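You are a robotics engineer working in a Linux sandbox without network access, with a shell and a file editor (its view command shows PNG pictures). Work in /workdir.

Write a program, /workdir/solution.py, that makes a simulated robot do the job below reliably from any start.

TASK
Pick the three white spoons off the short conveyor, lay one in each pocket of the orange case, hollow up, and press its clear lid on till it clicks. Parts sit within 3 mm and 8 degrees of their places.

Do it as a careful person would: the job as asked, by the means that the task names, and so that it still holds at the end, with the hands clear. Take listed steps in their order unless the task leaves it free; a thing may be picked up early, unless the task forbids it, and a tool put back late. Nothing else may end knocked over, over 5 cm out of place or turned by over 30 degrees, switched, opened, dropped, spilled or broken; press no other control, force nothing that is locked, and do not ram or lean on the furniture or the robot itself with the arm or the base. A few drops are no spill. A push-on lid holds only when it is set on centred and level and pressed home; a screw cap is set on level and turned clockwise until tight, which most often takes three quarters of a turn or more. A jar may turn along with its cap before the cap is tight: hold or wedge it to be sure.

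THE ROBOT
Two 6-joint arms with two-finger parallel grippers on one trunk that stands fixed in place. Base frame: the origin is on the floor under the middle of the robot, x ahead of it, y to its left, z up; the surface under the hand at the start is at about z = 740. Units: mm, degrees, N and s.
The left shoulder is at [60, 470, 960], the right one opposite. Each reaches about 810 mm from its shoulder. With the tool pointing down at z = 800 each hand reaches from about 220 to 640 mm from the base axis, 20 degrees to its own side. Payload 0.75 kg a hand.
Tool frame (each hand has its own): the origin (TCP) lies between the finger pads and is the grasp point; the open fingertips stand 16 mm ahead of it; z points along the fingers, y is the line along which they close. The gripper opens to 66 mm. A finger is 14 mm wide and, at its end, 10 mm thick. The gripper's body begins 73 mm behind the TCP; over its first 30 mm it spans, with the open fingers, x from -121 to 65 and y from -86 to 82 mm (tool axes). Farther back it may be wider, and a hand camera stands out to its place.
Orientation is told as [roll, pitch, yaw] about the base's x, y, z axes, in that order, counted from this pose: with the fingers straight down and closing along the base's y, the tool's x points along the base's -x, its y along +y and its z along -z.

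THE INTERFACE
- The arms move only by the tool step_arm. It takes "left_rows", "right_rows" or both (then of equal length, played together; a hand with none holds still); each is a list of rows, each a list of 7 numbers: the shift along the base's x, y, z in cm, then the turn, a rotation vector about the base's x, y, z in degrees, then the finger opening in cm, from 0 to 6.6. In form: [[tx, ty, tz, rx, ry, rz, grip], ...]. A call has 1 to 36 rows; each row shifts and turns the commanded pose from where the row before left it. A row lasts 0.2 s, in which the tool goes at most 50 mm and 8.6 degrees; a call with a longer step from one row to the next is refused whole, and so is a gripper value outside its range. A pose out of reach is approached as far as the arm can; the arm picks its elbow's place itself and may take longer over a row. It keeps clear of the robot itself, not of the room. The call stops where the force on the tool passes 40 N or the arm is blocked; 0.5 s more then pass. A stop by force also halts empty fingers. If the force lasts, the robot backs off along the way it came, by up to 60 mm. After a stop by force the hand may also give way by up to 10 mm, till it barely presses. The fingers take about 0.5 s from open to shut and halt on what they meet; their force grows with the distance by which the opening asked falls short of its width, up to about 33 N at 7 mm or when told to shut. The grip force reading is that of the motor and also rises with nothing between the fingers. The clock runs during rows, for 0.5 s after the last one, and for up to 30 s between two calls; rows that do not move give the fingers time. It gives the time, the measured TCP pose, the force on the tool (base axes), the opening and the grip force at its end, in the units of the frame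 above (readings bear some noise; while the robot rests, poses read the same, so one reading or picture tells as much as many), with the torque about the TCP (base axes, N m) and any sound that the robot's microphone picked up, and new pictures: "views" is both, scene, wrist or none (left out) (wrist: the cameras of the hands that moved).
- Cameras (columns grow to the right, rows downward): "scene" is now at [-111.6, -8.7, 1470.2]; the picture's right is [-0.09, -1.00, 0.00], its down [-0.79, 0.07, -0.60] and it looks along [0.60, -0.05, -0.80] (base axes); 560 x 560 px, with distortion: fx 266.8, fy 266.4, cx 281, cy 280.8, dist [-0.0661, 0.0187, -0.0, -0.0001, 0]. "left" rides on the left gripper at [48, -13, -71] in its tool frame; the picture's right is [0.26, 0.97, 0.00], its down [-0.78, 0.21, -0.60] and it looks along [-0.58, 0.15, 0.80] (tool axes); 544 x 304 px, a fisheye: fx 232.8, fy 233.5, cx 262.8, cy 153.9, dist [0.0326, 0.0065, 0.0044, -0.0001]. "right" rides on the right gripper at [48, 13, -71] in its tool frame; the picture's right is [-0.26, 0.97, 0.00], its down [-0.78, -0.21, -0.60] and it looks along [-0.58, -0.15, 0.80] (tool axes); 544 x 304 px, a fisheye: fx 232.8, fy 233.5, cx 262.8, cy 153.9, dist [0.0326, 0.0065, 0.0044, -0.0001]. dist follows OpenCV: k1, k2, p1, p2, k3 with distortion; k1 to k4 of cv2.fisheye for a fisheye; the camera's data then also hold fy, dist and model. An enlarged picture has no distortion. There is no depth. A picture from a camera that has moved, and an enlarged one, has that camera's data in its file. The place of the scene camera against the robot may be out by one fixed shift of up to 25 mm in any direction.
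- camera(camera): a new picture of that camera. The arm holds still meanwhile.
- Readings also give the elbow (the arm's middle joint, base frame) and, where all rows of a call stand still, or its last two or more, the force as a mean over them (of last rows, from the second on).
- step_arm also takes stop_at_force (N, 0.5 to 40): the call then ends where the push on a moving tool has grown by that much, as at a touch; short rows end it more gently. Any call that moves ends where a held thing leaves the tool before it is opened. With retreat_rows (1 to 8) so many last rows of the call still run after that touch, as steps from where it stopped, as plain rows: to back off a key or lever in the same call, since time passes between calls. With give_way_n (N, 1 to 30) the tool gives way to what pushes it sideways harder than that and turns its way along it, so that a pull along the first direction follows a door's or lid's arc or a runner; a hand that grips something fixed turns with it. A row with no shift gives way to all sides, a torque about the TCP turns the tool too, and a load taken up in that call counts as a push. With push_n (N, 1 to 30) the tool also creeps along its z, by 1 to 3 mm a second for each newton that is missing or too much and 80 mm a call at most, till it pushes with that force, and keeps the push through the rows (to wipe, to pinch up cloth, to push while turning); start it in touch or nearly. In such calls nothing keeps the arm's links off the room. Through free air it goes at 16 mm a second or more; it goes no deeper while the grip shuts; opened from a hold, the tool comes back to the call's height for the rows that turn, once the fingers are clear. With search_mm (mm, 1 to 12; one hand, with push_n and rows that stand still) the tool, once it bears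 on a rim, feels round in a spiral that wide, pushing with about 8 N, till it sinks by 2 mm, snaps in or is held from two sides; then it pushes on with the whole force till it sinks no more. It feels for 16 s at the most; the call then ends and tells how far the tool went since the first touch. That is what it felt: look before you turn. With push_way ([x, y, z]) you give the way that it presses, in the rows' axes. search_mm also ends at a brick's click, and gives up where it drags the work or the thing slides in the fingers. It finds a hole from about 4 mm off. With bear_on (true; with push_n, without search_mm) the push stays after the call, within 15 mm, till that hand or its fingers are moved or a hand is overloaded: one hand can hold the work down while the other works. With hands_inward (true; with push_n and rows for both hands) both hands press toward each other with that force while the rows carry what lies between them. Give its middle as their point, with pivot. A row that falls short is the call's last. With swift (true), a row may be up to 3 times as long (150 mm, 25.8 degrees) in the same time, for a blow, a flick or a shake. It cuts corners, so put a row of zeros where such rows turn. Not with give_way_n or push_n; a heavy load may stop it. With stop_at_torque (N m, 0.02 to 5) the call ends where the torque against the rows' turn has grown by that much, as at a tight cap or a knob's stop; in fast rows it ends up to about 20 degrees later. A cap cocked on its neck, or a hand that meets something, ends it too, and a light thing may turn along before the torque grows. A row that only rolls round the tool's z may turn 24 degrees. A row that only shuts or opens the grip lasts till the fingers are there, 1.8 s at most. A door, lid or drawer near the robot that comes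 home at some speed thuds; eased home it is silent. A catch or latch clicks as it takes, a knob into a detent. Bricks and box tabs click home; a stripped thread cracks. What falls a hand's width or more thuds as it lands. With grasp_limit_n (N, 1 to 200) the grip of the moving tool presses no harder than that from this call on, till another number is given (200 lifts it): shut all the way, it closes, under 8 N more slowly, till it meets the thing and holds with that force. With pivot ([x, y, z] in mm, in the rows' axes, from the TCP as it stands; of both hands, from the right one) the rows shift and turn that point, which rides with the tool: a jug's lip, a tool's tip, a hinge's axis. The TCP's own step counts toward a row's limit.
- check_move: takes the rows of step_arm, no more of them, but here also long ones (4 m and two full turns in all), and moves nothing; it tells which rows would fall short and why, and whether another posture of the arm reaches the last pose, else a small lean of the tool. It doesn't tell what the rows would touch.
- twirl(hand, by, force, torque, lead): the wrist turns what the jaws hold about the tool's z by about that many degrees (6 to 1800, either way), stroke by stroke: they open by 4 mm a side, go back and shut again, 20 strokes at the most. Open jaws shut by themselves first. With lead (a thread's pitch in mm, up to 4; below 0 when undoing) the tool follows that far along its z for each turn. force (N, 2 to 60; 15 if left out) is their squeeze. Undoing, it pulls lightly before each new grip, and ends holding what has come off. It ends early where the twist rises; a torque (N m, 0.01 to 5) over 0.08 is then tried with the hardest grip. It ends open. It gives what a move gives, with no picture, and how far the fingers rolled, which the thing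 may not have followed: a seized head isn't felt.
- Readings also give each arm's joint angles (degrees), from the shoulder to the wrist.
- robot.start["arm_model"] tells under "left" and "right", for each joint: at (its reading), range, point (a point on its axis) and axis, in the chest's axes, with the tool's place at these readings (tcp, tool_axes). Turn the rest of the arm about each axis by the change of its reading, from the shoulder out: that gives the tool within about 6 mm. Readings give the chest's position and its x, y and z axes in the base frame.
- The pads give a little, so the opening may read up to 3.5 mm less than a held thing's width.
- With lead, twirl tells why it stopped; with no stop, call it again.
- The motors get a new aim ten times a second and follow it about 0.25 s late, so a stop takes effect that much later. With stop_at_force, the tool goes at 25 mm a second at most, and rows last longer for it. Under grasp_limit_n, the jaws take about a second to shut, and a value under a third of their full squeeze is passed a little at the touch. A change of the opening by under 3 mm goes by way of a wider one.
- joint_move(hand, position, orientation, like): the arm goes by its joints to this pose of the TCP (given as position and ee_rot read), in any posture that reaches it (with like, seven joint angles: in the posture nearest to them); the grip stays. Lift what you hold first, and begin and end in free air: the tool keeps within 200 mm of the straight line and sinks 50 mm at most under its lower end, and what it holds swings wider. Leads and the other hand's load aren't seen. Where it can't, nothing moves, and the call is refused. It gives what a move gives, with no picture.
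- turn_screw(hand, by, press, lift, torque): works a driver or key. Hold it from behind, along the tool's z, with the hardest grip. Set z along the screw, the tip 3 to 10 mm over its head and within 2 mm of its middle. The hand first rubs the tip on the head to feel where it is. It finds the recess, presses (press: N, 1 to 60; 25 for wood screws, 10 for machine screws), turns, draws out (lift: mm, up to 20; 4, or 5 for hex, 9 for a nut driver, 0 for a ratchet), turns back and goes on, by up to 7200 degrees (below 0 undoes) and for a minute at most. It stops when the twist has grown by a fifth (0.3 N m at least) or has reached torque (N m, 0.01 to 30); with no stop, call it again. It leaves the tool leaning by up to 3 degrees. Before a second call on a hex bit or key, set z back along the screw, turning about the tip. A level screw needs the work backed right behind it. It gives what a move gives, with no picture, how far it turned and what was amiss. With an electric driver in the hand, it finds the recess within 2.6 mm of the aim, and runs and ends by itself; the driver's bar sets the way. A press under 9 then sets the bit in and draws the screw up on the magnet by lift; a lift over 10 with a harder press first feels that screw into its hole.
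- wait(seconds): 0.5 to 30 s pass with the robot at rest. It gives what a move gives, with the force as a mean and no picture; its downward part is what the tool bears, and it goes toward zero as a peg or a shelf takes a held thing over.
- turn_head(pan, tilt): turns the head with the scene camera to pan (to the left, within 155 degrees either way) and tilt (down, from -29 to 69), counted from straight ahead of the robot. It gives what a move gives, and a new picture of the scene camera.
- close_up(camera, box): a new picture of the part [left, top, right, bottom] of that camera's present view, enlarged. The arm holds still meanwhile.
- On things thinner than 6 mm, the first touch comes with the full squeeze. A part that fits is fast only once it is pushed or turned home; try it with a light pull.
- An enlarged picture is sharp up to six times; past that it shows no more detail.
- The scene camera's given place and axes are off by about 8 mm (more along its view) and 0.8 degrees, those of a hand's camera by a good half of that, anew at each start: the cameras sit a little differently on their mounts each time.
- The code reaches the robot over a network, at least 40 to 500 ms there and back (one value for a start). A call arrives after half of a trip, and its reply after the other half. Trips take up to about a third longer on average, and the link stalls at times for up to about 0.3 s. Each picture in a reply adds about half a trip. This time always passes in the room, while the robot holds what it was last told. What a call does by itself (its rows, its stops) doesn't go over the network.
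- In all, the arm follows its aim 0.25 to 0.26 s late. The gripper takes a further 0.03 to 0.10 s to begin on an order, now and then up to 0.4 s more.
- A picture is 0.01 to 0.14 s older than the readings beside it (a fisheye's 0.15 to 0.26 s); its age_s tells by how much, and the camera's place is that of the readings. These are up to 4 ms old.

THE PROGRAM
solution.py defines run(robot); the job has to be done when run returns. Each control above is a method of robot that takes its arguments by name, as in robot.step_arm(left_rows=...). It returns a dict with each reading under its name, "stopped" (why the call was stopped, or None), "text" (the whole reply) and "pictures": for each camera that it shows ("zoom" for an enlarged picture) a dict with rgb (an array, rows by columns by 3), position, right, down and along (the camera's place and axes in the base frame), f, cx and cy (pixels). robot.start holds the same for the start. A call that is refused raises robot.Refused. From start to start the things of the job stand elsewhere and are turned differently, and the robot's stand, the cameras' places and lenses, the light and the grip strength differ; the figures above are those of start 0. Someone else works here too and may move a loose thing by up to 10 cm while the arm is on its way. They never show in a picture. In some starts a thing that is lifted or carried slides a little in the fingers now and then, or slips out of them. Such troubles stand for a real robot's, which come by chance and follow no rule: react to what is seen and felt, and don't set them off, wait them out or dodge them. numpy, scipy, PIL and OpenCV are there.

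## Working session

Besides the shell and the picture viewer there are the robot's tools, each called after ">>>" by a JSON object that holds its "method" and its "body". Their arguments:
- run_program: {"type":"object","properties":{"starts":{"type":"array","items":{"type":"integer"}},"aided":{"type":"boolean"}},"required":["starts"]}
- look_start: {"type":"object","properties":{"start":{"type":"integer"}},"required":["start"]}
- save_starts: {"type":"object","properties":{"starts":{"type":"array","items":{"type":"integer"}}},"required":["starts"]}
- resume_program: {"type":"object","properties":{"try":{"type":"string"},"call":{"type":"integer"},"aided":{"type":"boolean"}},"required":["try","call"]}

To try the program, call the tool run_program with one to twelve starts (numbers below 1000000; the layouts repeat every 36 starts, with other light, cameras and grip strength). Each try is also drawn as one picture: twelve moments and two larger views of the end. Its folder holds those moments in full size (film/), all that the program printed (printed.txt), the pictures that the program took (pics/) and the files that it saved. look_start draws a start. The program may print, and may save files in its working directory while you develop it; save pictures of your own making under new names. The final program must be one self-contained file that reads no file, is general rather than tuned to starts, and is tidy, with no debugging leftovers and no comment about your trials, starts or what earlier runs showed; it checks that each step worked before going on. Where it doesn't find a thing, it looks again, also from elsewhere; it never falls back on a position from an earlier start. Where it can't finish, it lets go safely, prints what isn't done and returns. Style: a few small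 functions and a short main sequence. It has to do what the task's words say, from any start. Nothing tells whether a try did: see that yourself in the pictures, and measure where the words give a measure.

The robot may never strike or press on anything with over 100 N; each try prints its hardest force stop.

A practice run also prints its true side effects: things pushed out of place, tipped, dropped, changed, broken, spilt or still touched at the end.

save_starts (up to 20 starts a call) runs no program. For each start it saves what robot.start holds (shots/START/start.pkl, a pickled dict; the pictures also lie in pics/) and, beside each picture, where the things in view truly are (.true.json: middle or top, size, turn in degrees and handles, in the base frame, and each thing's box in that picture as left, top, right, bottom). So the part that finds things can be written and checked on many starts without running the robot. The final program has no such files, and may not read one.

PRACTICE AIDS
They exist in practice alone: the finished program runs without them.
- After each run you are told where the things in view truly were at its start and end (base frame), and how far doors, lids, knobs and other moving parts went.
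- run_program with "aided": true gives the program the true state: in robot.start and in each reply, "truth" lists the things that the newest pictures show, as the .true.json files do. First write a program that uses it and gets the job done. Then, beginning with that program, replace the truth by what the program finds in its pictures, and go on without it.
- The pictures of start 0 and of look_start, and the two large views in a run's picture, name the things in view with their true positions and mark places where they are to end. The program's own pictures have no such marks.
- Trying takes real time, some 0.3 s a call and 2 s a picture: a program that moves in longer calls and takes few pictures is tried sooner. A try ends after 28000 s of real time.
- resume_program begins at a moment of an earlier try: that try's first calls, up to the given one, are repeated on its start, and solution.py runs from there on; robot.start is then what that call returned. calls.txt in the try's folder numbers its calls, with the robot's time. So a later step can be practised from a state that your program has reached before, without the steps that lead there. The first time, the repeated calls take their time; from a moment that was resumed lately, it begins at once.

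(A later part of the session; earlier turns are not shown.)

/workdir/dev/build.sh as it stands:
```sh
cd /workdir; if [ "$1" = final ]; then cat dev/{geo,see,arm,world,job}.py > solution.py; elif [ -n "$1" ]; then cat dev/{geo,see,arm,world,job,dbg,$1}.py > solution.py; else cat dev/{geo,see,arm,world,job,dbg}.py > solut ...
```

```bash
cd /workdir; cat dev/job.py; cat dev/dbg.py dev/drop.py
```

```text
# ---------------------------------------------------------------- choosing what to move, with which hand, to where

def pinches(point, depth, leans, rolls=(0,)):
    """Tool poses that pinch a thing across at a point, the pads' lowest corner `depth` below it, and their costs."""
    poses, costs = [], []
    for lean, yaw, roll in product(leans, (0, 180), rolls):
        corner = np.copysign(7, lean)
        poses.append(frame(point, (roll, 0, 0)) @ turned(z=yaw) @ frame((corner * np.cos(np.radians(2 * lean)), 0, -depth))
                     @ turned(y=180 + lean) @ frame((corner, 0, -16)))
        costs.append(((lean - 5) / 35) ** 2 + (roll / 3) ** 2 * (1 + (lean / 22) ** 2))
    return np.array(poses), np.array(costs)


Part = namedtuple("Part", "name shape opening width squeeze footprint carry_height doubt play grasps grasp_costs")
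A_SPOON = Part("spoon", SPOON, 44, 33, 9, (34, 18), TRAVEL, TILTED, (4, 1, 3, 3, 6, 3),
               *pinches((3.3, 0, 7.6), 5.2, range(-30, 41, 10), (0, -4, 4)))
AN_UPTURNED = Part("upturned spoon", UPTURNED, 30, 13, 3, (34, 18), 900, TILTED, None,
                   *pinches((-26, 0, 4), 2.2, range(-40, 41, 10)))
THE_LID = Part("lid", HANDLE, 34, 16, 200, (96, 46), 900, LOOSE, (4, .5, 4, .1, .1, .3),
               *pinches((0, 0, 27), 9, range(-10, 31, 10)))
A_RAKE = Part("fingertips", None, 12, 0, 0, None, TRAVEL, None, None, *pinches((0, 0, 0), -2.6, range(-40, 41, 10)))
DRAG_FORCE, SPOON_TOP = 3.5, [(3, 0, 6), (-15, 0, 6), (21, 0, 6), (3, 10, 6), (3, -10, 6)]
Carry = namedtuple("Carry", "cost arm part source grasp stop goal")


def effort(place, part, poses, ground):
    """How awkward it is to hold the part there, by arm, pose and grasp."""
    tools = np.array(poses)[:, None] @ part.grasps
    return np.array([strain(arm, tools, ground, part.opening, part.carry_height) for arm in place.arms]) + part.grasp_costs / 2


def free_spots(place, part, ground):
    """Places between the arms where the part would lie on bare belt or table."""
    xs, ys = (np.linspace(-half, half, half // 6 + 1) for half in np.add(part.footprint, 12))
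    choices = product(place.belt[0, 3] + np.arange(-200, 30, 12), range(-200, 201, 15), range(0, 360, 15))
    spots = np.array([frame((x, y, 0), (0, 0, yaw)) for x, y, yaw in choices])
    heights = ground(apply(spots, list(product(xs, ys, [0]))))
    spots[:, 2, 3] = heights[:, 0]
    spots = spots[(heights == TABLE).all(1) | (heights == BELT).all(1)]
    return np.random.default_rng(0).permutation(spots)[:1000]


def routes(place, part, goals, ground):
    """Where the part may be put, the goals and then free spots, and the cost from there on by arm, place and grasp."""
    spots = free_spots(place, part, ground)
    at_spot = effort(place, part, spots, ground)
    costs = at_goal = effort(place, part, goals, ground) - abs(goals[:, 1:2, 3]) / 300
    for _ in range(2):
        onward = (at_spot + costs.min(1, keepdims=True)).min((0, 2))
        costs = np.concatenate([at_goal, at_spot + onward[:, None] + 2], 1)
    return np.r_[goals, spots], costs


def plan_carry(place, part, source, goals, limit=np.inf):
    """The easiest carry toward a goal. It ends on a free spot where no grasp suits both the source and a goal."""
    ground = place.relief(source)
    (stops, costs), at_source = routes(place, part, goals, ground), effort(place, part, [source], ground)
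    way = norm((source - stops)[..., 0], axis=1) / 10 + norm((source - stops)[..., 3], axis=1) / 1500
    variety = np.random.default_rng(place.setbacks).random(at_source.shape) * min(place.setbacks, 2) * .7
    costs = costs + np.where(at_source < limit, at_source + variety, np.inf) + way[:, None]
    arm, stop, grasp = np.unravel_index(costs.argmin(), costs.shape)
    return Carry(costs.min(), place.arms[arm], part, source, part.grasps[grasp], stops[stop], stop if stop < len(goals) else None)


def easiest(costs):
    if not np.isfinite(costs.min()):
        raise Setback("no hand reaches the thing that has to be slid")
    return np.unravel_index(costs.argmin(), costs.shape)


def plan_slide(place, part, spoon, goals):
    """The arm, its pose behind the spoon or else on top of it, the shortest clear shift to where the spoon is easy to
    pinch, and the force to press on it with."""
    outline, slides = apply(spoon, np.concatenate(SPOON.solids) * (1.1, 1.2, 0)), []
    for bearing, length in product(range(0, 360, 15), range(25, 101, 15)):
        middle = frame(spoon[:3, 3], (0, 0, bearing))
        shift = middle[:3, 0] * length
        slides.append((middle @ frame((apply(inv(middle), outline)[:, 0].min() - 10, 0, 0)), shift, 0))
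        slides += [(frame(spoon[:3, :3] @ top) @ middle, shift, DRAG_FORCE) for top in SPOON_TOP]
    starts, shifts, forces = map(np.array, zip(*slides))
    moves, ground = np.array([frame(shift) for shift in shifts]), place.relief(spoon)
    swept = ground(outline + (np.linspace(.1, 1, 10)[:, None, None] * shifts)[:, :, None])
    onward = effort(place, part, moves @ spoon, ground) + routes(place, part, goals, ground)[1].min(1, keepdims=True) / 2
    costs = 20 * (abs(swept - spoon[2, 3]) > 3).mean((0, 2)) + np.minimum(norm(shifts, axis=1) / 60 + onward.min((0, 2)), 10)
    costs += (forces > 0) * (2 + abs(inv(spoon) @ starts)[:, :2, 3] @ (.03, .2))
    rakes = effort(place, A_RAKE, starts, ground) + effort(place, A_RAKE, moves @ starts, ground)
    arm, k, rake = easiest(rakes + costs[:, None])
    return place.arms[arm], inv(spoon) @ starts[k] @ A_RAKE.grasps[rake], shifts[k] * (1 + 8 / norm(shifts[k])), forces[k]


# ---------------------------------------------------------------- handling

def spot(picture, shape, expected, doubt):
    """The thing's pose, if it lies near where it is expected."""
    seen = locate(picture, shape, expected[:3, 3], 30, doubt, yaw_of(expected) + np.arange(-20, 21, 10), .42)
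    if seen is None:
        raise Setback("a thing is no longer where it was")
    return lying(seen, seen[2, 3])


def confirm(picture, shape, expected, doubt, least=.3):
    """The thing's exact pose, if it lies where it is expected."""
    seen, score = refit(picture, shape, expected, doubt)
    if score < least:
        raise Setback("a thing does not look as expected")
    return seen


def line_up(arm, grasp, case):
    """How the load sits in the fingers and where the case is, from one picture."""
    picture = arm.look()
    held = confirm(picture._replace(pose=arm.mount), arm.load.shape, inv(grasp), arm.load.play, .2)
    return inv(held), confirm(picture.without(arm.load.shape, arm.pose @ held, 8), CASE, case, FLAT, .17)


def lower(arm, tool):
    arm.settle(tool, within=1.1, tries=5)
    if gap(tool, arm.pose)[2] > 4.5:
        arm.move(raised(arm.pose, 35))
        raise Setback("something holds the fingers up")


def pick_up(place, carry):
    arm, part, pose, grasp = carry[1:5]
    arm.travel(overlook(pose @ grasp), opening=part.opening)
    place.failures.append(pose)
    pose = spot(place.view(arm, pose), part.shape, pose, part.doubt)
    arm.move(raised(pose @ grasp, 20))
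    pose = confirm(place.view(arm, pose), part.shape, pose, part.doubt)
    lower(arm, lying(pose, pose[2, 3]) @ grasp)
    arm.grip(0, grasp_limit_n=part.squeeze)
    arm.load, arm.grasp, arm.taken_from = part, grasp, arm.pose
    if abs(arm.width - part.width) > 4:
        let_go(arm)
        raise Setback(f"the fingers missed the {part.name}")
    place.failures.pop()
    if part is THE_LID and place.overhang(pose) > -15:
        arm.taken_from = frame((-20 - place.overhang(pose), 0, 0)) @ arm.pose
        arm.move(raised(arm.pose, 4))
        arm.move(raised(arm.taken_from, 4), stride=6)


def let_go(arm):
    opening, arm.load = arm.load.opening, None
    arm.grip(opening)
    arm.move(raised(arm.pose, 35))


def bring(place, arm, tool):
    """Carry the load to above the tool pose, no higher than the things on the way need."""
    poses = arm.swing(*(hovering(pose, arm.load.carry_height) for pose in (arm.pose, tool)))
    points = apply(poses, np.r_[apply(inv(arm.grasp), box(*arm.load.footprint, 0, 8)), HAND, HAND * (1, -1, 1)])
    ground = place.relief()(points + [[[[0, 0, 0]]], [[[22, 0, 0]]]]).max(0)
    spare = (points[..., 2] - np.maximum(ground, TABLE + 24)).min(1) - 24
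    poses[:, 2, 3] -= np.maximum(minimum_filter1d(spare, 3), 0)
    arm.move(hovering(arm.pose, poses[0, 2, 3]))
    arm.follow([arm.pose, *poses[1:], hovering(tool, poses[-1, 2, 3])])


def set_down(place, arm, tool):
    bring(place, arm, tool)
    try:
        arm.move(raised(tool, 14))
        arm.move(raised(tool, 2.5))
    finally:
        let_go(arm)


def put_back(place):
    """Return to where it was taken from whatever a hand still holds."""
    for arm in place.arms:
        if arm.load:
            arm.grip(0)
        if arm.load and arm.width > 3:
            set_down(place, arm, arm.taken_from)
        arm.load = None


def lay_in(place, arm, grasp, pocket):
    """Lay the held spoon in a pocket and check that it has gone down into it."""
    bring(place, arm, raised(place.case @ pocket @ grasp, 45))
    grasp, case = line_up(arm, grasp, place.case)
    arm.move(raised(case @ pocket @ grasp, 25))
    grasp, case = line_up(arm, grasp, case)
    goal = frame((-.3, 0, 0)) @ case @ pocket @ frame((.7, 0, 0)) @ grasp
    arm.settle(raised(goal, 11), within=(.8, .8, 1.8, .7, .7, .8))
    tips = apply(inv(case @ pocket) @ goal, np.concatenate(fingers(A_SPOON.opening).solids))[:, 2].min()
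    arm.settle(raised(goal, np.clip(3 - tips, 2.5, 5)), within=(1.2, 1.2, 2, 2, 2, 2), tries=3)
    let_go(arm)
    picture = arm.look()
    goal = confirm(picture, CASE, case, FLAT) @ pocket
    miss = gap(np.eye(4), inv(goal) @ confirm(picture, SPOON, goal, TILTED))
    if norm(miss[:2]) > 2.2 or (abs(miss[2:]) > (2.5, 5, 3.8, 5)).any():
        raise Setback("the spoon has not gone down into its pocket")


def hook_on(arm, case, tool, corner):
    """Lower one corner of the lid past the case's corner, draw the lid against it, and level it."""
    def at(offset, height, tilt):
        return case @ frame((*offset * corner, height), np.array([-3.2 * corner[1], 1.6 * corner[0], 0]) * tilt) @ tool

    arm.settle(at(3.5, 15, 1), within=(1, 1, 1.8, .7, .7, .6))
    arm.settle(at(3.5, 7, 1), within=1.5, tries=3)
    for goal in (at(-3, 6.5, 1), at(-4, 6.5, 1), at(-5, -1, 0)):
        arm.move(goal, stride=2)


def press(arm):
    """Press harder and harder until the lid clicks, and ease off again; tell whether it clicked."""
    start = arm.pose
    aims = [start, *(arm.pressing(start, force) for force in range(9, 25, 3))]
    for step in zip(aims, aims[1:]):
        arm.follow(step)
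        if clicked := "snap" in str(arm.reply.get("heard")):
            break
    arm.follow([step[1], arm.pressing(start, 3)])
    return clicked


def press_on(place, arm, planned, seat):
    """Set the held lid on the case, by one corner after another until it sinks onto its seat, and press it home."""
    case, grasp = place.case, planned
    bring(place, arm, case @ seat @ grasp)
    for corner in np.array([(1, 1), (-1, -1), (-1, 1), (1, -1)]) * np.sign(case[0, 1]):
        arm.travel(overlook(case @ seat @ grasp, THE_LID.carry_height), THE_LID.carry_height)
        grasp, case = line_up(arm, grasp, case)
        arm.move(raised(case @ seat @ grasp, 62))
        grasp, case = line_up(arm, grasp, case)
        if distance(grasp, planned) > 6:
            raise Setback("the lid has slid in the fingers")
        hook_on(arm, case, seat @ grasp, corner)
        if gap(case @ seat @ grasp, arm.pose)[2] < 5.5 and press(arm):
            return let_go(arm)
    raise Setback("the lid does not click")


def rake(arm, tool, shift, force):
    """Lower the fingertips behind an edge, or press them on a top with a force, and draw them along."""
    arm.move(raised(tool, 15))
    lower(arm, tool)
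    aims = [frame(shift * part) @ arm.pressing(tool, force) for part in np.linspace(0, 1, int(norm(shift) / 3) + 2)]
    arm.follow([arm.pose, *aims])
    arm.follow([aims[-1], frame(shift * -4 / norm(shift) + (0, 0, 20)) @ arm.pose])


def draw_case_out(place, room):
    """Slide the case away from the conveyor's rail: by its channel, or else by friction on the top of a block."""
    end, side = np.sign(place.case[0, :2])
    holds = [((30 * end, 1.4, POCKET_FLOOR), 0, 0)]
    holds += [((x * end, y * side, INSERT_TOP - 2), DRAG_FORCE, 2 + abs(x - 10) / 40)
              for x, y in product((-85, -30, 30, 85), (-28, -36))]
    points, forces, costs = map(np.array, zip(*holds))
    holds = np.array([frame(point, (0, 0, 90)) for point in points])
    arm, k, grasp = easiest(effort(place, A_RAKE, place.case @ holds, place.relief()) + costs[:, None])
    arm, tool = place.arms[arm], holds[k] @ A_RAKE.grasps[grasp]
    arm.travel(overlook(place.case @ tool), opening=0)
    case = confirm(place.view(arm, place.case), CASE, place.case, FLAT)
    length = min(14 + (place.overhang(case) + room + 4) / 1.3, 45 if forces[k] else 80)
    rake(arm, case @ tool, case[:3, 1] * -side * length, forces[k])


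def slide_spoon(place, part, spoon, goals):
    """Slide a spoon that is hard to pinch where it lies to a better place; if it lies behind the case, make room first."""
    x, y, z = gap(place.case, spoon)[:3]
    if x > 0 and abs(y) < 115 and z < 8 and place.overhang(place.case) > -50:
        return draw_case_out(place, 70)
    place.failures.append(spoon)
    arm, tool, shift, force = plan_slide(place, part, spoon, goals)
    arm.travel(overlook(spoon @ tool), opening=A_RAKE.opening)
    with suppress(Setback):
        spoon = spot(place.view(arm, spoon), part.shape, spoon, TILTED)
    rake(arm, spoon @ tool, shift, force)


def turn_over(place, spoon):
    """Take a spoon that lies hollow down by its stub, stand it on its tip and let it tip on to its back."""
    on_its_tip = frame((34, 0, 0), (0, 0, 180)) @ turned(y=100) @ frame((-34, 0, 0))
    goals = free_spots(place, AN_UPTURNED, place.relief()) @ on_its_tip
    carry = plan_carry(place, AN_UPTURNED, spoon, goals, (9, 9, 0)[place.failures_at(spoon) % 3])
    if np.isinf(carry.cost):
        return slide_spoon(place, AN_UPTURNED, spoon, goals)
    pick_up(place, carry)
    set_down(place, carry.arm, carry.stop @ carry.grasp)


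def open_pockets(place, spoon):
    """The pockets that no spoon but this one lies in or on."""
    others = [pose for pose in place.spoons if pose is not spoon]
    return [k for k, pocket in enumerate(place.case @ POCKETS)
            if k not in place.filled and all(distance(pocket, other) > 42 for other in others)]


def fill_a_pocket(place):
    """Lay a loose spoon in an empty pocket, first of all one that lies astray on the case; or bring one nearer to it."""
    choices = []
    for spoon in place.astray() or place.spoons:
        if empty := open_pockets(place, spoon):
            limit = 9 if place.astray() else (1.8, 9, 0)[place.failures_at(spoon) % 3]
            choices.append((plan_carry(place, A_SPOON, spoon, place.case @ POCKETS[empty], limit), empty))
    if not choices:
        raise Setback("no pocket is free")
    carry, empty = min(choices, key=lambda choice: (choice[0].cost, place.failures_at(choice[0].source)))
    if np.isinf(carry.cost):
        return slide_spoon(place, A_SPOON, carry.source, place.case @ POCKETS[empty])
    pick_up(place, carry)
    if carry.goal is None:
        return set_down(place, carry.arm, carry.stop @ carry.grasp)
    lay_in(place, carry.arm, carry.grasp, POCKETS[empty[carry.goal]])
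    place.filled.add(empty[carry.goal])


def close_case(place):
    """Press the lid on, or bring it nearer to the case."""
    carry = plan_carry(place, THE_LID, place.lid, place.case @ SEATS)
    if np.isinf(carry.cost):
        raise Setback("no hand can take the lid to the case")
    pick_up(place, carry)
    if carry.goal is None:
        return set_down(place, carry.arm, carry.stop @ carry.grasp)
    press_on(place, carry.arm, carry.grasp, SEATS[carry.goal])
    place.closed = True


# ---------------------------------------------------------------- the job

def advance(place):
    """Look at the table and take the next step; tell whether the job is done."""
    put_back(place)
    if not place.calibrated:
        calibrate(place)
    place.survey()
    if place.lacks_something():
        place.search()
    if place.lacks_something():
        raise Setback("the case, the lid or a white spoon is not to be seen")
    if place.closed and norm(gap(place.case, place.lid)[:2]) < 8:
        return True
    place.closed = False
    if place.upturned:
        turn_over(place, place.upturned[0])
    elif place.overhang(place.case) > -RAIL_GAP and not place.astray():
        draw_case_out(place, RAIL_GAP)
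    elif len(place.filled) < 3:
        fill_a_pocket(place)
    else:
        close_case(place)
    return False


def run(robot):
    place = Workplace(robot)
    for _ in range(60):
        try:
            if advance(place):
                print("Done: the three white spoons are in the case and its lid has clicked on.")
                return
            place.setbacks = 0
        except (Setback, robot.Refused) as setback:
            print("Starting the step again:", setback)
            place.setbacks += 1
            if place.setbacks == 10:
                break
    with suppress(Setback, robot.Refused):
        put_back(place)
        for arm in place.arms:
            arm.park()
    print(f"Not done: {len(place.filled)} of 3 spoons are in their pockets, and the lid is not pressed on.")

import pickle,time as _time,functools,builtins
_OUT=[]
def print(*a):
    line=' '.join(map(str,a)); _OUT.append(line)
    if line.startswith(('Done','Not done')): builtins.print(line[:8],sum(l.startswith('Starting') for l in _OUT),'setbacks')
LOG=[]; np.set_printoptions(suppress=True,precision=1,linewidth=200); TRUTH={}; SHOTS=[]
class Spy:
    def __init__(s,r): s._r=r; s.start=r.start; s.Refused=r.Refused; LOG.append(('start',{},r.start))
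    def __getattr__(s,k):
        f=getattr(s._r,k)
        def g(**kw):
            r=f(**kw); LOG.append((k,kw,r))
            if r.get('stopped') or r.get('heard'): print('  #',len(LOG)-1,r.get('time_s'),(r.get('stopped') or '')[:90],r.get('heard') or '')
            return r
        return g
def _tp(name,near=None):
    ts=[t for t in LOG[-1][2].get('truth',[]) if t['name']==name]
    if not ts: return None
    t=min(ts,key=lambda t:norm(np.subtract(t['centre'],near))) if near is not None else ts[0]
    return t
def _f(T): return f"({T[0,3]:.1f} {T[1,3]:.1f} {T[2,3]:.1f} y{yaw_of(T):.1f} r{np.degrees(np.arcsin(T[2,1])):.1f} p{np.degrees(np.arcsin(T[2,0])):.1f})"
def _t(t): return '' if t is None else f"true {t['centre']} y{t['yaw']} t{t['tilt']}"
def _name(sh): return 'long spoon' if sh is SPOON or sh is UPTURNED else 'case lid' if sh is HANDLE else 'spoon case'
def _wrap(name,after=None,before=None):
    f=globals()[name]
    def g(*a,**k):
        if before: before(*a,**k)
        r=f(*a,**k)
        if after: after(r,*a,**k)
        return r
    globals()[name]=g
_last=[None]; _fits=[]
_wrap('fit',lambda r,*a,**k:(_last.__setitem__(0,r),_fits.append(r)))
def _seen(r,p,sh,ex,*a):
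    _last[0]=next((f for f in _fits[::-1] if (f[0][:3,3]==r[:3,3]).all()),_last[0])
    if KEEP: SHOTS.append((len(LOG)-1,p,sh,r))
    if p.pose[2,3]<500: print(f'    {len(LOG)-1} held {_name(sh)}',gap(ex,r),f'{_last[0][1]:.2f}',_t(_tp(_name(sh),LOG[-1][2]['pictures']['zoom']['position'])))
    else: print(f'    {len(LOG)-1} {_name(sh)}',_f(r),'d',gap(ex,r)[[0,1,2,5]],f'{_last[0][1]:.2f}',_t(_tp(_name(sh),r[:3,3])))
KEEP=False
def _watch(name):
    f=globals()[name]
    def g(p,sh,ex,*a):
        try: r=f(p,sh,ex,*a)
        except Setback:
            print(f'    {len(LOG)-1} FAILED',name,_name(sh),'expected',_f(ex),'last',_f(_fits[-1][0]),f'{_fits[-1][1]:.2f}',_t(_tp(_name(sh),ex[:3,3])))
            if KEEP: SHOTS.append((len(LOG)-1,p,sh,_fits[-1][0]))
            raise
        _seen(r,p,sh,ex); return r
    globals()[name]=g
_watch('spot'); _watch('confirm')
def _now(): return next(r['time_s'] for _,_,r in LOG[::-1] if 'time_s' in r)
_sv=Workplace.survey
_STATES={}
def _survey(s):
    _sv(s); _STATES[len(LOG)-1]=pickle.dumps(({k:(v if k not in('conveyor','rail') else v.solids) for k,v in vars(s).items() if k not in('robot','arms','head','sightings')},[{k:v for k,v in vars(a).items() if k not in('robot','reply','load')} for a in s.arms]))
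    _sv2(s)
def _sv2(s):
    pass; print('survey',len(LOG)-1,_now(),'case',s.case is not None and _f(s.case),'lid',s.lid is not None and _f(s.lid),[tuple(T[:3,3].round().astype(int).tolist())+(round(yaw_of(T)),) for T in s.spoons],s.filled,*[_t(_tp('long spoon',T[:3,3])) for T in s.spoons if s.on_case(T)],*['UPTURNED '+_f(T) for T in s.upturned],'tilts',sorted({(tuple(t['centre']),t['tilt']) for x in LOG[-3:] for t in x[2].get('truth',[]) if t['name']=='long spoon' and t['tilt']}))
Workplace.survey=_survey
_wrap('pick_up',None,lambda place,r:print(f"plan {len(LOG)-1} {r.part.name} {r.arm.name} cost {r.cost:.1f} from {_f(r.source)} lean {np.degrees(np.arcsin(r.grasp[2,0])):.0f} roll {np.degrees(np.arcsin(r.grasp[2,1])):.0f} to {_f(r.stop)} {r.goal}"))
_wrap('rake',lambda r,arm,tool,shift,force:print('    slid',len(LOG)-1,arm.name,_f(tool),shift,force))
_wrap('calibrate',lambda r,place:print('calibrated',len(LOG)-1,[a.offsets for a in place.arms],[gap(a.given_mount,a.mount) for a in place.arms]))
_wrap('pick_up',lambda r,place,c:print('    gripped',len(LOG)-1,c.arm.width,c.arm.reply[c.arm.name+'_gripper_force']))
_stl=Arm.settle
def _settle0(a,g,*b,**k):
    n=len(LOG); _stl(a,g,*b,**k); print('      settle',len(LOG)-1,len(LOG)-n,gap(g,a.pose),a.reply[a.name+'_ft_force'])
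Arm.settle=_settle0
def _rel():
    c,l=_tp('spoon case'),_tp('case lid')
    if c and l: return _t(c)+' lid '+str(np.subtract(l['centre'],c['centre']))+f" {(l['yaw']-c['yaw']+90)%180-90} t{l['tilt']}"
_wrap('hook_on',lambda r,arm,case,tool,corner:print('    hooked',len(LOG)-1,corner,gap(case@tool,arm.pose),arm.reply[arm.name+'_ft_force'],_rel()))
_wrap('press',lambda r,arm:print('    pressed',len(LOG)-1,r,[(LOG[-k][2][arm.name+'_ft_force']) for k in(3,2)],arm.reply[arm.name+'_ft_force'],_rel()))
_run=run
def run(robot):
    robot=Spy(robot)
    try: _run(robot)
    finally:
        if not KEEP: pickle.dump(LOG,open('log.pkl','wb')); pickle.dump(_STATES,open('states.pkl','wb')); open('dbg.txt','w').write('\n'.join(_OUT)+'\n')
# practice only: open the fingers somewhere on the way to rehearse the recovery
_bring=bring; _rng=[None]; _left=[3]
def bring(place,arm,tool):
    if _rng[0] is None: _rng[0]=np.random.default_rng(int(abs(LOG[0][2]['left_position'][0])*100+abs(LOG[0][2]['right_ft_force'][0])*10)+1)
    r=_rng[0]
    if not(_left[0] and arm.load is A_SPOON and arm.pose[2,3]>BELT and tool[2,3]<BELT+15): return _bring(place,arm,tool)
    _left[0]-=1; play=arm.play; n=[0]; x0=place.belt[0,3]-67+r.uniform(-45,25)
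    def p(steps,**o):
        n[0]+=1
        if n[0]==1: return play(steps,**o)
        del arm.play
        xs=arm.pose[0,3]+np.cumsum([s[0] for s in steps]); k=int(np.argmax(xs<x0)) if xs.min()<x0 else len(xs)-2
        rows=[[*map(float,s/np.array([10,10,10,1,1,1])),0 if i<k else 4.4] for i,s in enumerate(steps[:k+2])]
        if len(rows)>36: arm.play(steps[:len(rows)-36]); rows=rows[-36:]
        arm.read(arm.robot.step_arm(**{arm.name+'_rows':rows})); arm.opening=44; arm.load=None
        print('    REHEARSED drop',len(LOG)-1,_f(arm.pose),'rail',round(place.belt[0,3]-67)); raise Setback('rehearsal')
    arm.play=p; _bring(place,arm,tool)
def close_case(place):
    print('Done spoons'); raise SystemExit
_adv=advance; _n=[0]
def advance(place):
    _n[0]+=1
    if _n[0]>22: print('Not done: cut'); raise SystemExit
    return _adv(place)
_run2=run
def run(robot):
    try: _run2(robot)
    except SystemExit: pass
```

```bash
cd /workdir; bash dev/build.sh; cat dev/j.py; cat dev/k.py; ls runs | tail -5
```

```text
1150 solution.py
"""judge from the last truth: j.py RUNPREFIX"""
import pickle,sys,glob,numpy as np,re
for d in sorted(glob.glob(f'/workdir/runs/{sys.argv[1]}*')):
    L=pickle.load(open(d+'/log.pkl','rb')); tr=next((r['truth'] for k,kw,r in L[::-1] if r.get('truth')),None); t0=L[0][2].get('truth')
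    o=''
    if tr:
        c=[t for t in tr if t['name']=='spoon case'][0]; a=np.radians(c['yaw']); R=np.array([[np.cos(a),np.sin(a)],[-np.sin(a),np.cos(a)]]); c0=[t for t in t0 if t['name']=='spoon case'][0]
        for t in tr:
            if t['name']=='long spoon':
                e=R@np.subtract(t['centre'],c['centre'])[:2]; k=round(e[0]/60); o+=f" [{e[0]-60*k:+.1f} {e[1]:+.1f} z{t['centre'][2]:.0f} y{(t['yaw']-c['yaw']-90+180)%360-180:.0f} t{t['tilt']}]"
            if t['name']=='case lid': o+=f" lid z{t['centre'][2]:.0f}"
        o+=f" case moved {np.linalg.norm(np.subtract(c['centre'],c0['centre'])):.0f} {c['yaw']-c0['yaw']:.0f}"
    T=open(d+'/dbg.txt').read().splitlines()
    print(d.split('/')[-1],T[-1][:8],o)
    for i,l in enumerate(T):
        if l.startswith('Starting'): print('     ',l[25:70],'|',T[i-1].strip()[:150])
        elif l.startswith('  #') and 'snap' not in l: print('     ',l.strip()[:130])
"""k.py RUNPREFIX: one line per step"""
import sys,glob,re
for f in sorted(glob.glob(f'/workdir/runs/{sys.argv[1]}*/dbg.txt')):
    print('==',f.split('/')[-2]); show=0
    for l in open(f):
        l=l.strip()
        if l.startswith('REHEARSED'): print(' DROP',l[15:].split(' y')[0],l.split(')')[-1]); show=1
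        elif l.startswith('survey'):
            m=re.match(r'survey (\d+) .*?(\[.*?\]) (set\(\)|\{.*?\})(.*)',l); t=re.search(r'tilts (.*)',l)[1].replace('.0','').replace(' ','')
            if show: print('  s',m[1],m[2].replace(' ',''),m[3],'UP'*('UPT' in l),t if t!='[]' else '')
        elif l.startswith('plan') and show: print('    ',re.sub(r' cost.*?from \((\d+).\d (-?\d+).*?\) lean.* to \((\d+).\d (-?\d+).*\)',r' \1,\2>\3,\4',l[5:]))
        elif l.startswith('slid') and show: print('    ',re.sub(r' r-?\d.*?\)',')',l))
        elif l.startswith('Starting') and 'rehearsal' not in l: print('     !',l[25:75]); show=1
        elif l.startswith(('Done','Not')): print(' ',l[:30])
043_start93
043_start94
043_start95
043_start96
043_start97
```

>>> {"method": "run_program", "body": {"starts": [98,99,100,101,102,103,104,105,106,107], "aided": true}}

```text
start 98: the program ran to its end; ended at 1833 s after 550 calls; force stops 0; side effects: none; picture: runs/044_start98/film.png
truly, at the start (base frame, mm): spoon case middle [336.0, 208.0, 750.0], turned 103.0 degrees; long spoon middle [489.0, 184.0, 814.0], turned 74.0 degrees; long spoon middle [487.0, -54.0, 814.0], turned 147.0 degrees; long spoon middle [483.0, -122.0, 814.0], turned 178.0 degrees; case lid middle [348.0, -37.0, 757.0], turned 74.0 degrees; long scorched spoon middle [500.0, -200.0, 814.0], turned -160.0 degrees; long scorched spoon middle [505.0, 95.0, 814.0], turned 38.0 degrees
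truly, at the end (base frame, mm): spoon case middle [300.0, 199.0, 750.0], turned 89.0 degrees; long spoon middle [613.0, 284.0, 744.0], turned -95.0 degrees; long spoon middle [297.0, 139.0, 758.0], turned 179.0 degrees; long spoon middle [301.0, 259.0, 758.0], turned 178.0 degrees; case lid middle [348.0, -37.0, 757.0], turned 74.0 degrees; door lever middle [672.0, 661.0, 1021.0], turned to -0.0 degrees (shut 0.0, open 40.0); long scorched spoon middle [500.0, -200.0, 814.0], turned -160.0 degrees
truly, parts that move: door lever turns from 0 (shut) to 40 (open) degrees: -0 at the start, -0 to -0 on the way, -0 at the end
Not done 24 setbacks

start 99: the program ran to its end; ended at 639 s after 211 calls; force stops 0; side effects: none; picture: runs/044_start99/film.png
truly, at the start (base frame, mm): spoon case middle [343.0, 150.0, 750.0], turned -88.0 degrees; long spoon middle [490.0, 234.0, 814.0], turned 166.0 degrees; long spoon middle [532.0, 39.0, 814.0], turned -119.0 degrees; long spoon middle [482.0, -50.0, 814.0], turned -65.0 degrees; case lid middle [346.0, -144.0, 757.0], turned -119.0 degrees; long scorched spoon middle [500.0, -150.0, 814.0], turned -160.0 degrees; long scorched spoon middle [505.0, 145.0, 814.0], turned 38.0 degrees
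truly, at the end (base frame, mm): spoon case middle [340.0, 154.0, 750.0], turned -88.0 degrees; long spoon middle [338.0, 213.0, 758.0], turned 1.0 degrees; long spoon middle [342.0, 94.0, 758.0], turned 3.0 degrees; long spoon middle [340.0, 154.0, 758.0], turned 2.0 degrees; case lid middle [340.0, 154.0, 771.0], turned -88.0 degrees; door lever middle [672.0, 711.0, 1021.0], turned to -0.0 degrees (shut 0.0, open 40.0); long scorched spoon middle [500.0, -150.0, 814.0], turned -160.0 degrees; long scorched spoon middle [505.0, 145.0, 814.0], turned 38.0 degrees
truly, parts that move: door lever turns from 0 (shut) to 40 (open) degrees: -0 at the start, -0 to -0 on the way, -0 at the end
Done: th 0 setbacks

start 100: the program ran to its end; ended at 554 s after 203 calls; force stops 0; side effects: none; picture: runs/044_start100/film.png
truly, at the start (base frame, mm): spoon case middle [349.0, 99.0, 750.0], turned -64.0 degrees; long spoon middle [462.0, 232.0, 814.0], turned -116.0 degrees; long spoon middle [497.0, -3.0, 814.0], turned -147.0 degrees; long spoon middle [497.0, -117.0, 814.0], turned 67.0 degrees; case lid middle [347.0, -172.0, 757.0], turned -121.0 degrees; long scorched spoon middle [500.0, -200.0, 814.0], turned -160.0 degrees; long scorched spoon middle [505.0, 95.0, 814.0], turned 38.0 degrees
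truly, at the end (base frame, mm): spoon case middle [321.0, 92.0, 750.0], turned -70.0 degrees; long spoon middle [300.0, 149.0, 758.0], turned 20.0 degrees; long spoon middle [321.0, 93.0, 758.0], turned 20.0 degrees; long spoon middle [342.0, 37.0, 758.0], turned 23.0 degrees; case lid middle [321.0, 92.0, 771.0], turned 110.0 degrees; door lever middle [672.0, 661.0, 1021.0], turned to -0.0 degrees (shut 0.0, open 40.0); long scorched spoon middle [500.0, -200.0, 814.0], turned -160.0 degrees
truly, parts that move: door lever turns from 0 (shut) to 40 (open) degrees: -0 at the start, -0 to -0 on the way, -0 at the end
Done: th 0 setbacks

start 101: the program ran to its end; ended at 539 s after 186 calls; force stops 0; side effects: none; picture: runs/044_start101/film.png
truly, at the start (base frame, mm): spoon case middle [332.0, 282.0, 750.0], turned -109.0 degrees; long spoon middle [486.0, 332.0, 814.0], turned -95.0 degrees; long spoon middle [486.0, 85.0, 814.0], turned 44.0 degrees; long spoon middle [466.0, -14.0, 814.0], turned -91.0 degrees; case lid middle [354.0, 49.0, 757.0], turned -70.0 degrees; long scorched spoon middle [500.0, -100.0, 814.0], turned -160.0 degrees; long scorched spoon middle [505.0, 195.0, 814.0], turned 38.0 degrees
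truly, at the end (base frame, mm): spoon case middle [330.0, 288.0, 750.0], turned -109.0 degrees; long spoon middle [351.0, 345.0, 758.0], turned -20.0 degrees; long spoon middle [329.0, 288.0, 758.0], turned -21.0 degrees; long spoon middle [310.0, 232.0, 758.0], turned -19.0 degrees; case lid middle [330.0, 288.0, 771.0], turned -109.0 degrees; long scorched spoon middle [505.0, 195.0, 814.0], turned 38.0 degrees; door lever middle [672.0, 761.0, 1021.0], turned to -0.0 degrees (shut 0.0, open 40.0)
truly, parts that move: door lever turns from 0 (shut) to 40 (open) degrees: -0 at the start, -0 to -0 on the way, -0 at the end
Done: th 1 setbacks

start 102: the program ran to its end; ended at 745 s after 235 calls; force stops 0; side effects: none; picture: runs/044_start102/film.png
truly, at the start (base frame, mm): spoon case middle [389.0, 62.0, 750.0], turned 98.0 degrees; long spoon middle [600.0, 211.0, 814.0], turned 122.0 degrees; long spoon middle [525.0, 2.0, 814.0], turned 121.0 degrees; long spoon middle [518.0, -104.0, 814.0], turned 134.0 degrees; case lid middle [391.0, -218.0, 757.0], turned 74.0 degrees; long scorched spoon middle [555.0, 95.0, 814.0], turned 38.0 degrees; long scorched spoon middle [550.0, -200.0, 814.0], turned -160.0 degrees
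truly, at the end (base frame, mm): spoon case middle [384.0, 67.0, 750.0], turned 98.0 degrees; long spoon middle [392.0, 7.0, 758.0], turned -173.0 degrees; long spoon middle [375.0, 126.0, 758.0], turned -172.0 degrees; long spoon middle [383.0, 67.0, 758.0], turned -172.0 degrees; case lid middle [384.0, 67.0, 771.0], turned 98.0 degrees; long scorched spoon middle [550.0, -200.0, 814.0], turned -160.0 degrees; door lever middle [722.0, 662.0, 1021.0], turned to -0.0 degrees (shut 0.0, open 40.0)
truly, parts that move: door lever turns from 0 (shut) to 40 (open) degrees: -0 at the start, -0 to -0 on the way, -0 at the end
Done: th 3 setbacks

start 103: the program ran to its end; ended at 602 s after 218 calls; force stops 0; side effects: none; picture: runs/044_start103/film.png
truly, at the start (base frame, mm): spoon case middle [336.0, 213.0, 750.0], turned 72.0 degrees; long spoon middle [520.0, 205.0, 814.0], turned -108.0 degrees; long spoon middle [503.0, 3.0, 814.0], turned 26.0 degrees; long spoon middle [497.0, -98.0, 814.0], turned -111.0 degrees; case lid middle [370.0, -85.0, 757.0], turned -113.0 degrees; long scorched spoon middle [500.0, -200.0, 814.0], turned -160.0 degrees; long scorched spoon middle [505.0, 95.0, 814.0], turned 38.0 degrees
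truly, at the end (base frame, mm): spoon case middle [326.0, 220.0, 750.0], turned 75.0 degrees; long spoon middle [341.0, 277.0, 758.0], turned 164.0 degrees; long spoon middle [310.0, 162.0, 758.0], turned 165.0 degrees; long spoon middle [325.0, 220.0, 758.0], turned 164.0 degrees; case lid middle [326.0, 220.0, 771.0], turned -105.0 degrees; door lever middle [672.0, 661.0, 1021.0], turned to -0.0 degrees (shut 0.0, open 40.0); long scorched spoon middle [500.0, -200.0, 814.0], turned -160.0 degrees
truly, parts that move: door lever turns from 0 (shut) to 40 (open) degrees: -0 at the start, -0 to -0 on the way, -0 at the end
Done: th 0 setbacks

start 104: the program ran to its end; ended at 1763 s after 461 calls; force stops 0; side effects: none; picture: runs/044_start104/film.png
truly, at the start (base frame, mm): spoon case middle [352.0, 167.0, 750.0], turned -73.0 degrees; long spoon middle [501.0, 242.0, 814.0], turned 106.0 degrees; long spoon middle [502.0, 69.0, 814.0], turned 163.0 degrees; long spoon middle [496.0, -15.0, 814.0], turned -81.0 degrees; case lid middle [328.0, -142.0, 757.0], turned -102.0 degrees; long scorched spoon middle [500.0, -150.0, 814.0], turned -160.0 degrees; long scorched spoon middle [505.0, 145.0, 814.0], turned 38.0 degrees
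truly, at the end (base frame, mm): spoon case middle [344.0, 164.0, 750.0], turned -77.0 degrees; long spoon middle [330.0, 223.0, 758.0], turned 14.0 degrees; long spoon middle [344.0, 163.0, 758.0], turned 13.0 degrees; long spoon middle [321.0, 15.0, 744.0], turned 84.0 degrees; case lid middle [328.0, -142.0, 757.0], turned -102.0 degrees; door lever middle [672.0, 712.0, 1021.0], turned to -0.0 degrees (shut 0.0, open 40.0); long scorched spoon middle [500.0, -150.0, 814.0], turned -160.0 degrees; long scorched spoon middle [505.0, 145.0, 814.0], turned 38.0 degrees
truly, parts that move: door lever turns from 0 (shut) to 40 (open) degrees: -0 at the start, -0 to -0 on the way, -0 at the end
Not done 22 setbacks

start 105: the program ran to its end; ended at 620 s after 227 calls; force stops 0; side effects: none; picture: runs/044_start105/film.png
truly, at the start (base frame, mm): spoon case middle [391.0, 120.0, 750.0], turned -69.0 degrees; long spoon middle [539.0, 164.0, 814.0], turned -44.0 degrees; long spoon middle [552.0, -125.0, 814.0], turned 161.0 degrees; long spoon middle [545.0, -208.0, 814.0], turned -24.0 degrees; case lid middle [422.0, -170.0, 757.0], turned -62.0 degrees; long scorched spoon middle [550.0, -300.0, 814.0], turned -160.0 degrees; long scorched spoon middle [555.0, -5.0, 814.0], turned 38.0 degrees
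truly, at the end (base frame, mm): spoon case middle [379.0, 115.0, 750.0], turned -72.0 degrees; long spoon middle [360.0, 172.0, 758.0], turned 17.0 degrees; long spoon middle [379.0, 114.0, 758.0], turned 18.0 degrees; long spoon middle [399.0, 59.0, 758.0], turned 18.0 degrees; case lid middle [379.0, 115.0, 771.0], turned -72.0 degrees; long scorched spoon middle [550.0, -300.0, 814.0], turned -160.0 degrees; door lever middle [722.0, 562.0, 1021.0], turned to -0.0 degrees (shut 0.0, open 40.0)
truly, parts that move: door lever turns from 0 (shut) to 40 (open) degrees: -0 at the start, -0 to -0 on the way, -0 at the end
Done: th 1 setbacks

start 106: the program ran to its end; ended at 542 s after 183 calls; force stops 0; side effects: none; picture: runs/044_start106/film.png
truly, at the start (base frame, mm): spoon case middle [369.0, 144.0, 750.0], turned -91.0 degrees; long spoon middle [531.0, 287.0, 814.0], turned -91.0 degrees; long spoon middle [570.0, 54.0, 814.0], turned -20.0 degrees; long spoon middle [540.0, -67.0, 814.0], turned -60.0 degrees; case lid middle [371.0, -94.0, 757.0], turned 99.0 degrees; long scorched spoon middle [550.0, -150.0, 814.0], turned -160.0 degrees; long scorched spoon middle [555.0, 145.0, 814.0], turned 38.0 degrees
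truly, at the end (base frame, mm): spoon case middle [364.0, 149.0, 750.0], turned -91.0 degrees; long spoon middle [366.0, 209.0, 758.0], turned -1.0 degrees; long spoon middle [365.0, 148.0, 758.0], turned -1.0 degrees; long spoon middle [363.0, 87.0, 758.0], turned -1.0 degrees; case lid middle [364.0, 149.0, 771.0], turned 89.0 degrees; door lever middle [722.0, 711.0, 1021.0], turned to -0.0 degrees (shut 0.0, open 40.0)
truly, parts that move: door lever turns from 0 (shut) to 40 (open) degrees: -0 at the start, -0 to -0 on the way, -0 at the end
Done: th 0 setbacks

start 107: the program ran to its end; ended at 642 s after 216 calls; force stops 0; side effects: none; picture: runs/044_start107/film.png
truly, at the start (base frame, mm): spoon case middle [382.0, 141.0, 750.0], turned 68.0 degrees; long spoon middle [568.0, 164.0, 814.0], turned 147.0 degrees; long spoon middle [536.0, -47.0, 814.0], turned 157.0 degrees; long spoon middle [550.0, -158.0, 814.0], turned -114.0 degrees; case lid middle [420.0, -180.0, 757.0], turned -108.0 degrees; long scorched spoon middle [555.0, 45.0, 814.0], turned 38.0 degrees; long scorched spoon middle [550.0, -250.0, 814.0], turned -160.0 degrees
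truly, at the end (base frame, mm): spoon case middle [372.0, 150.0, 750.0], turned 71.0 degrees; long spoon middle [390.0, 207.0, 758.0], turned 162.0 degrees; long spoon middle [352.0, 94.0, 758.0], turned 161.0 degrees; long spoon middle [371.0, 150.0, 758.0], turned 161.0 degrees; case lid middle [372.0, 150.0, 771.0], turned -109.0 degrees; long scorched spoon middle [550.0, -250.0, 814.0], turned -160.0 degrees; door lever middle [722.0, 612.0, 1021.0], turned to -0.0 degrees (shut 0.0, open 40.0)
truly, parts that move: door lever turns from 0 (shut) to 40 (open) degrees: -0 at the start, -0 to -0 on the way, -0 at the end
Done: th 0 setbacks
```

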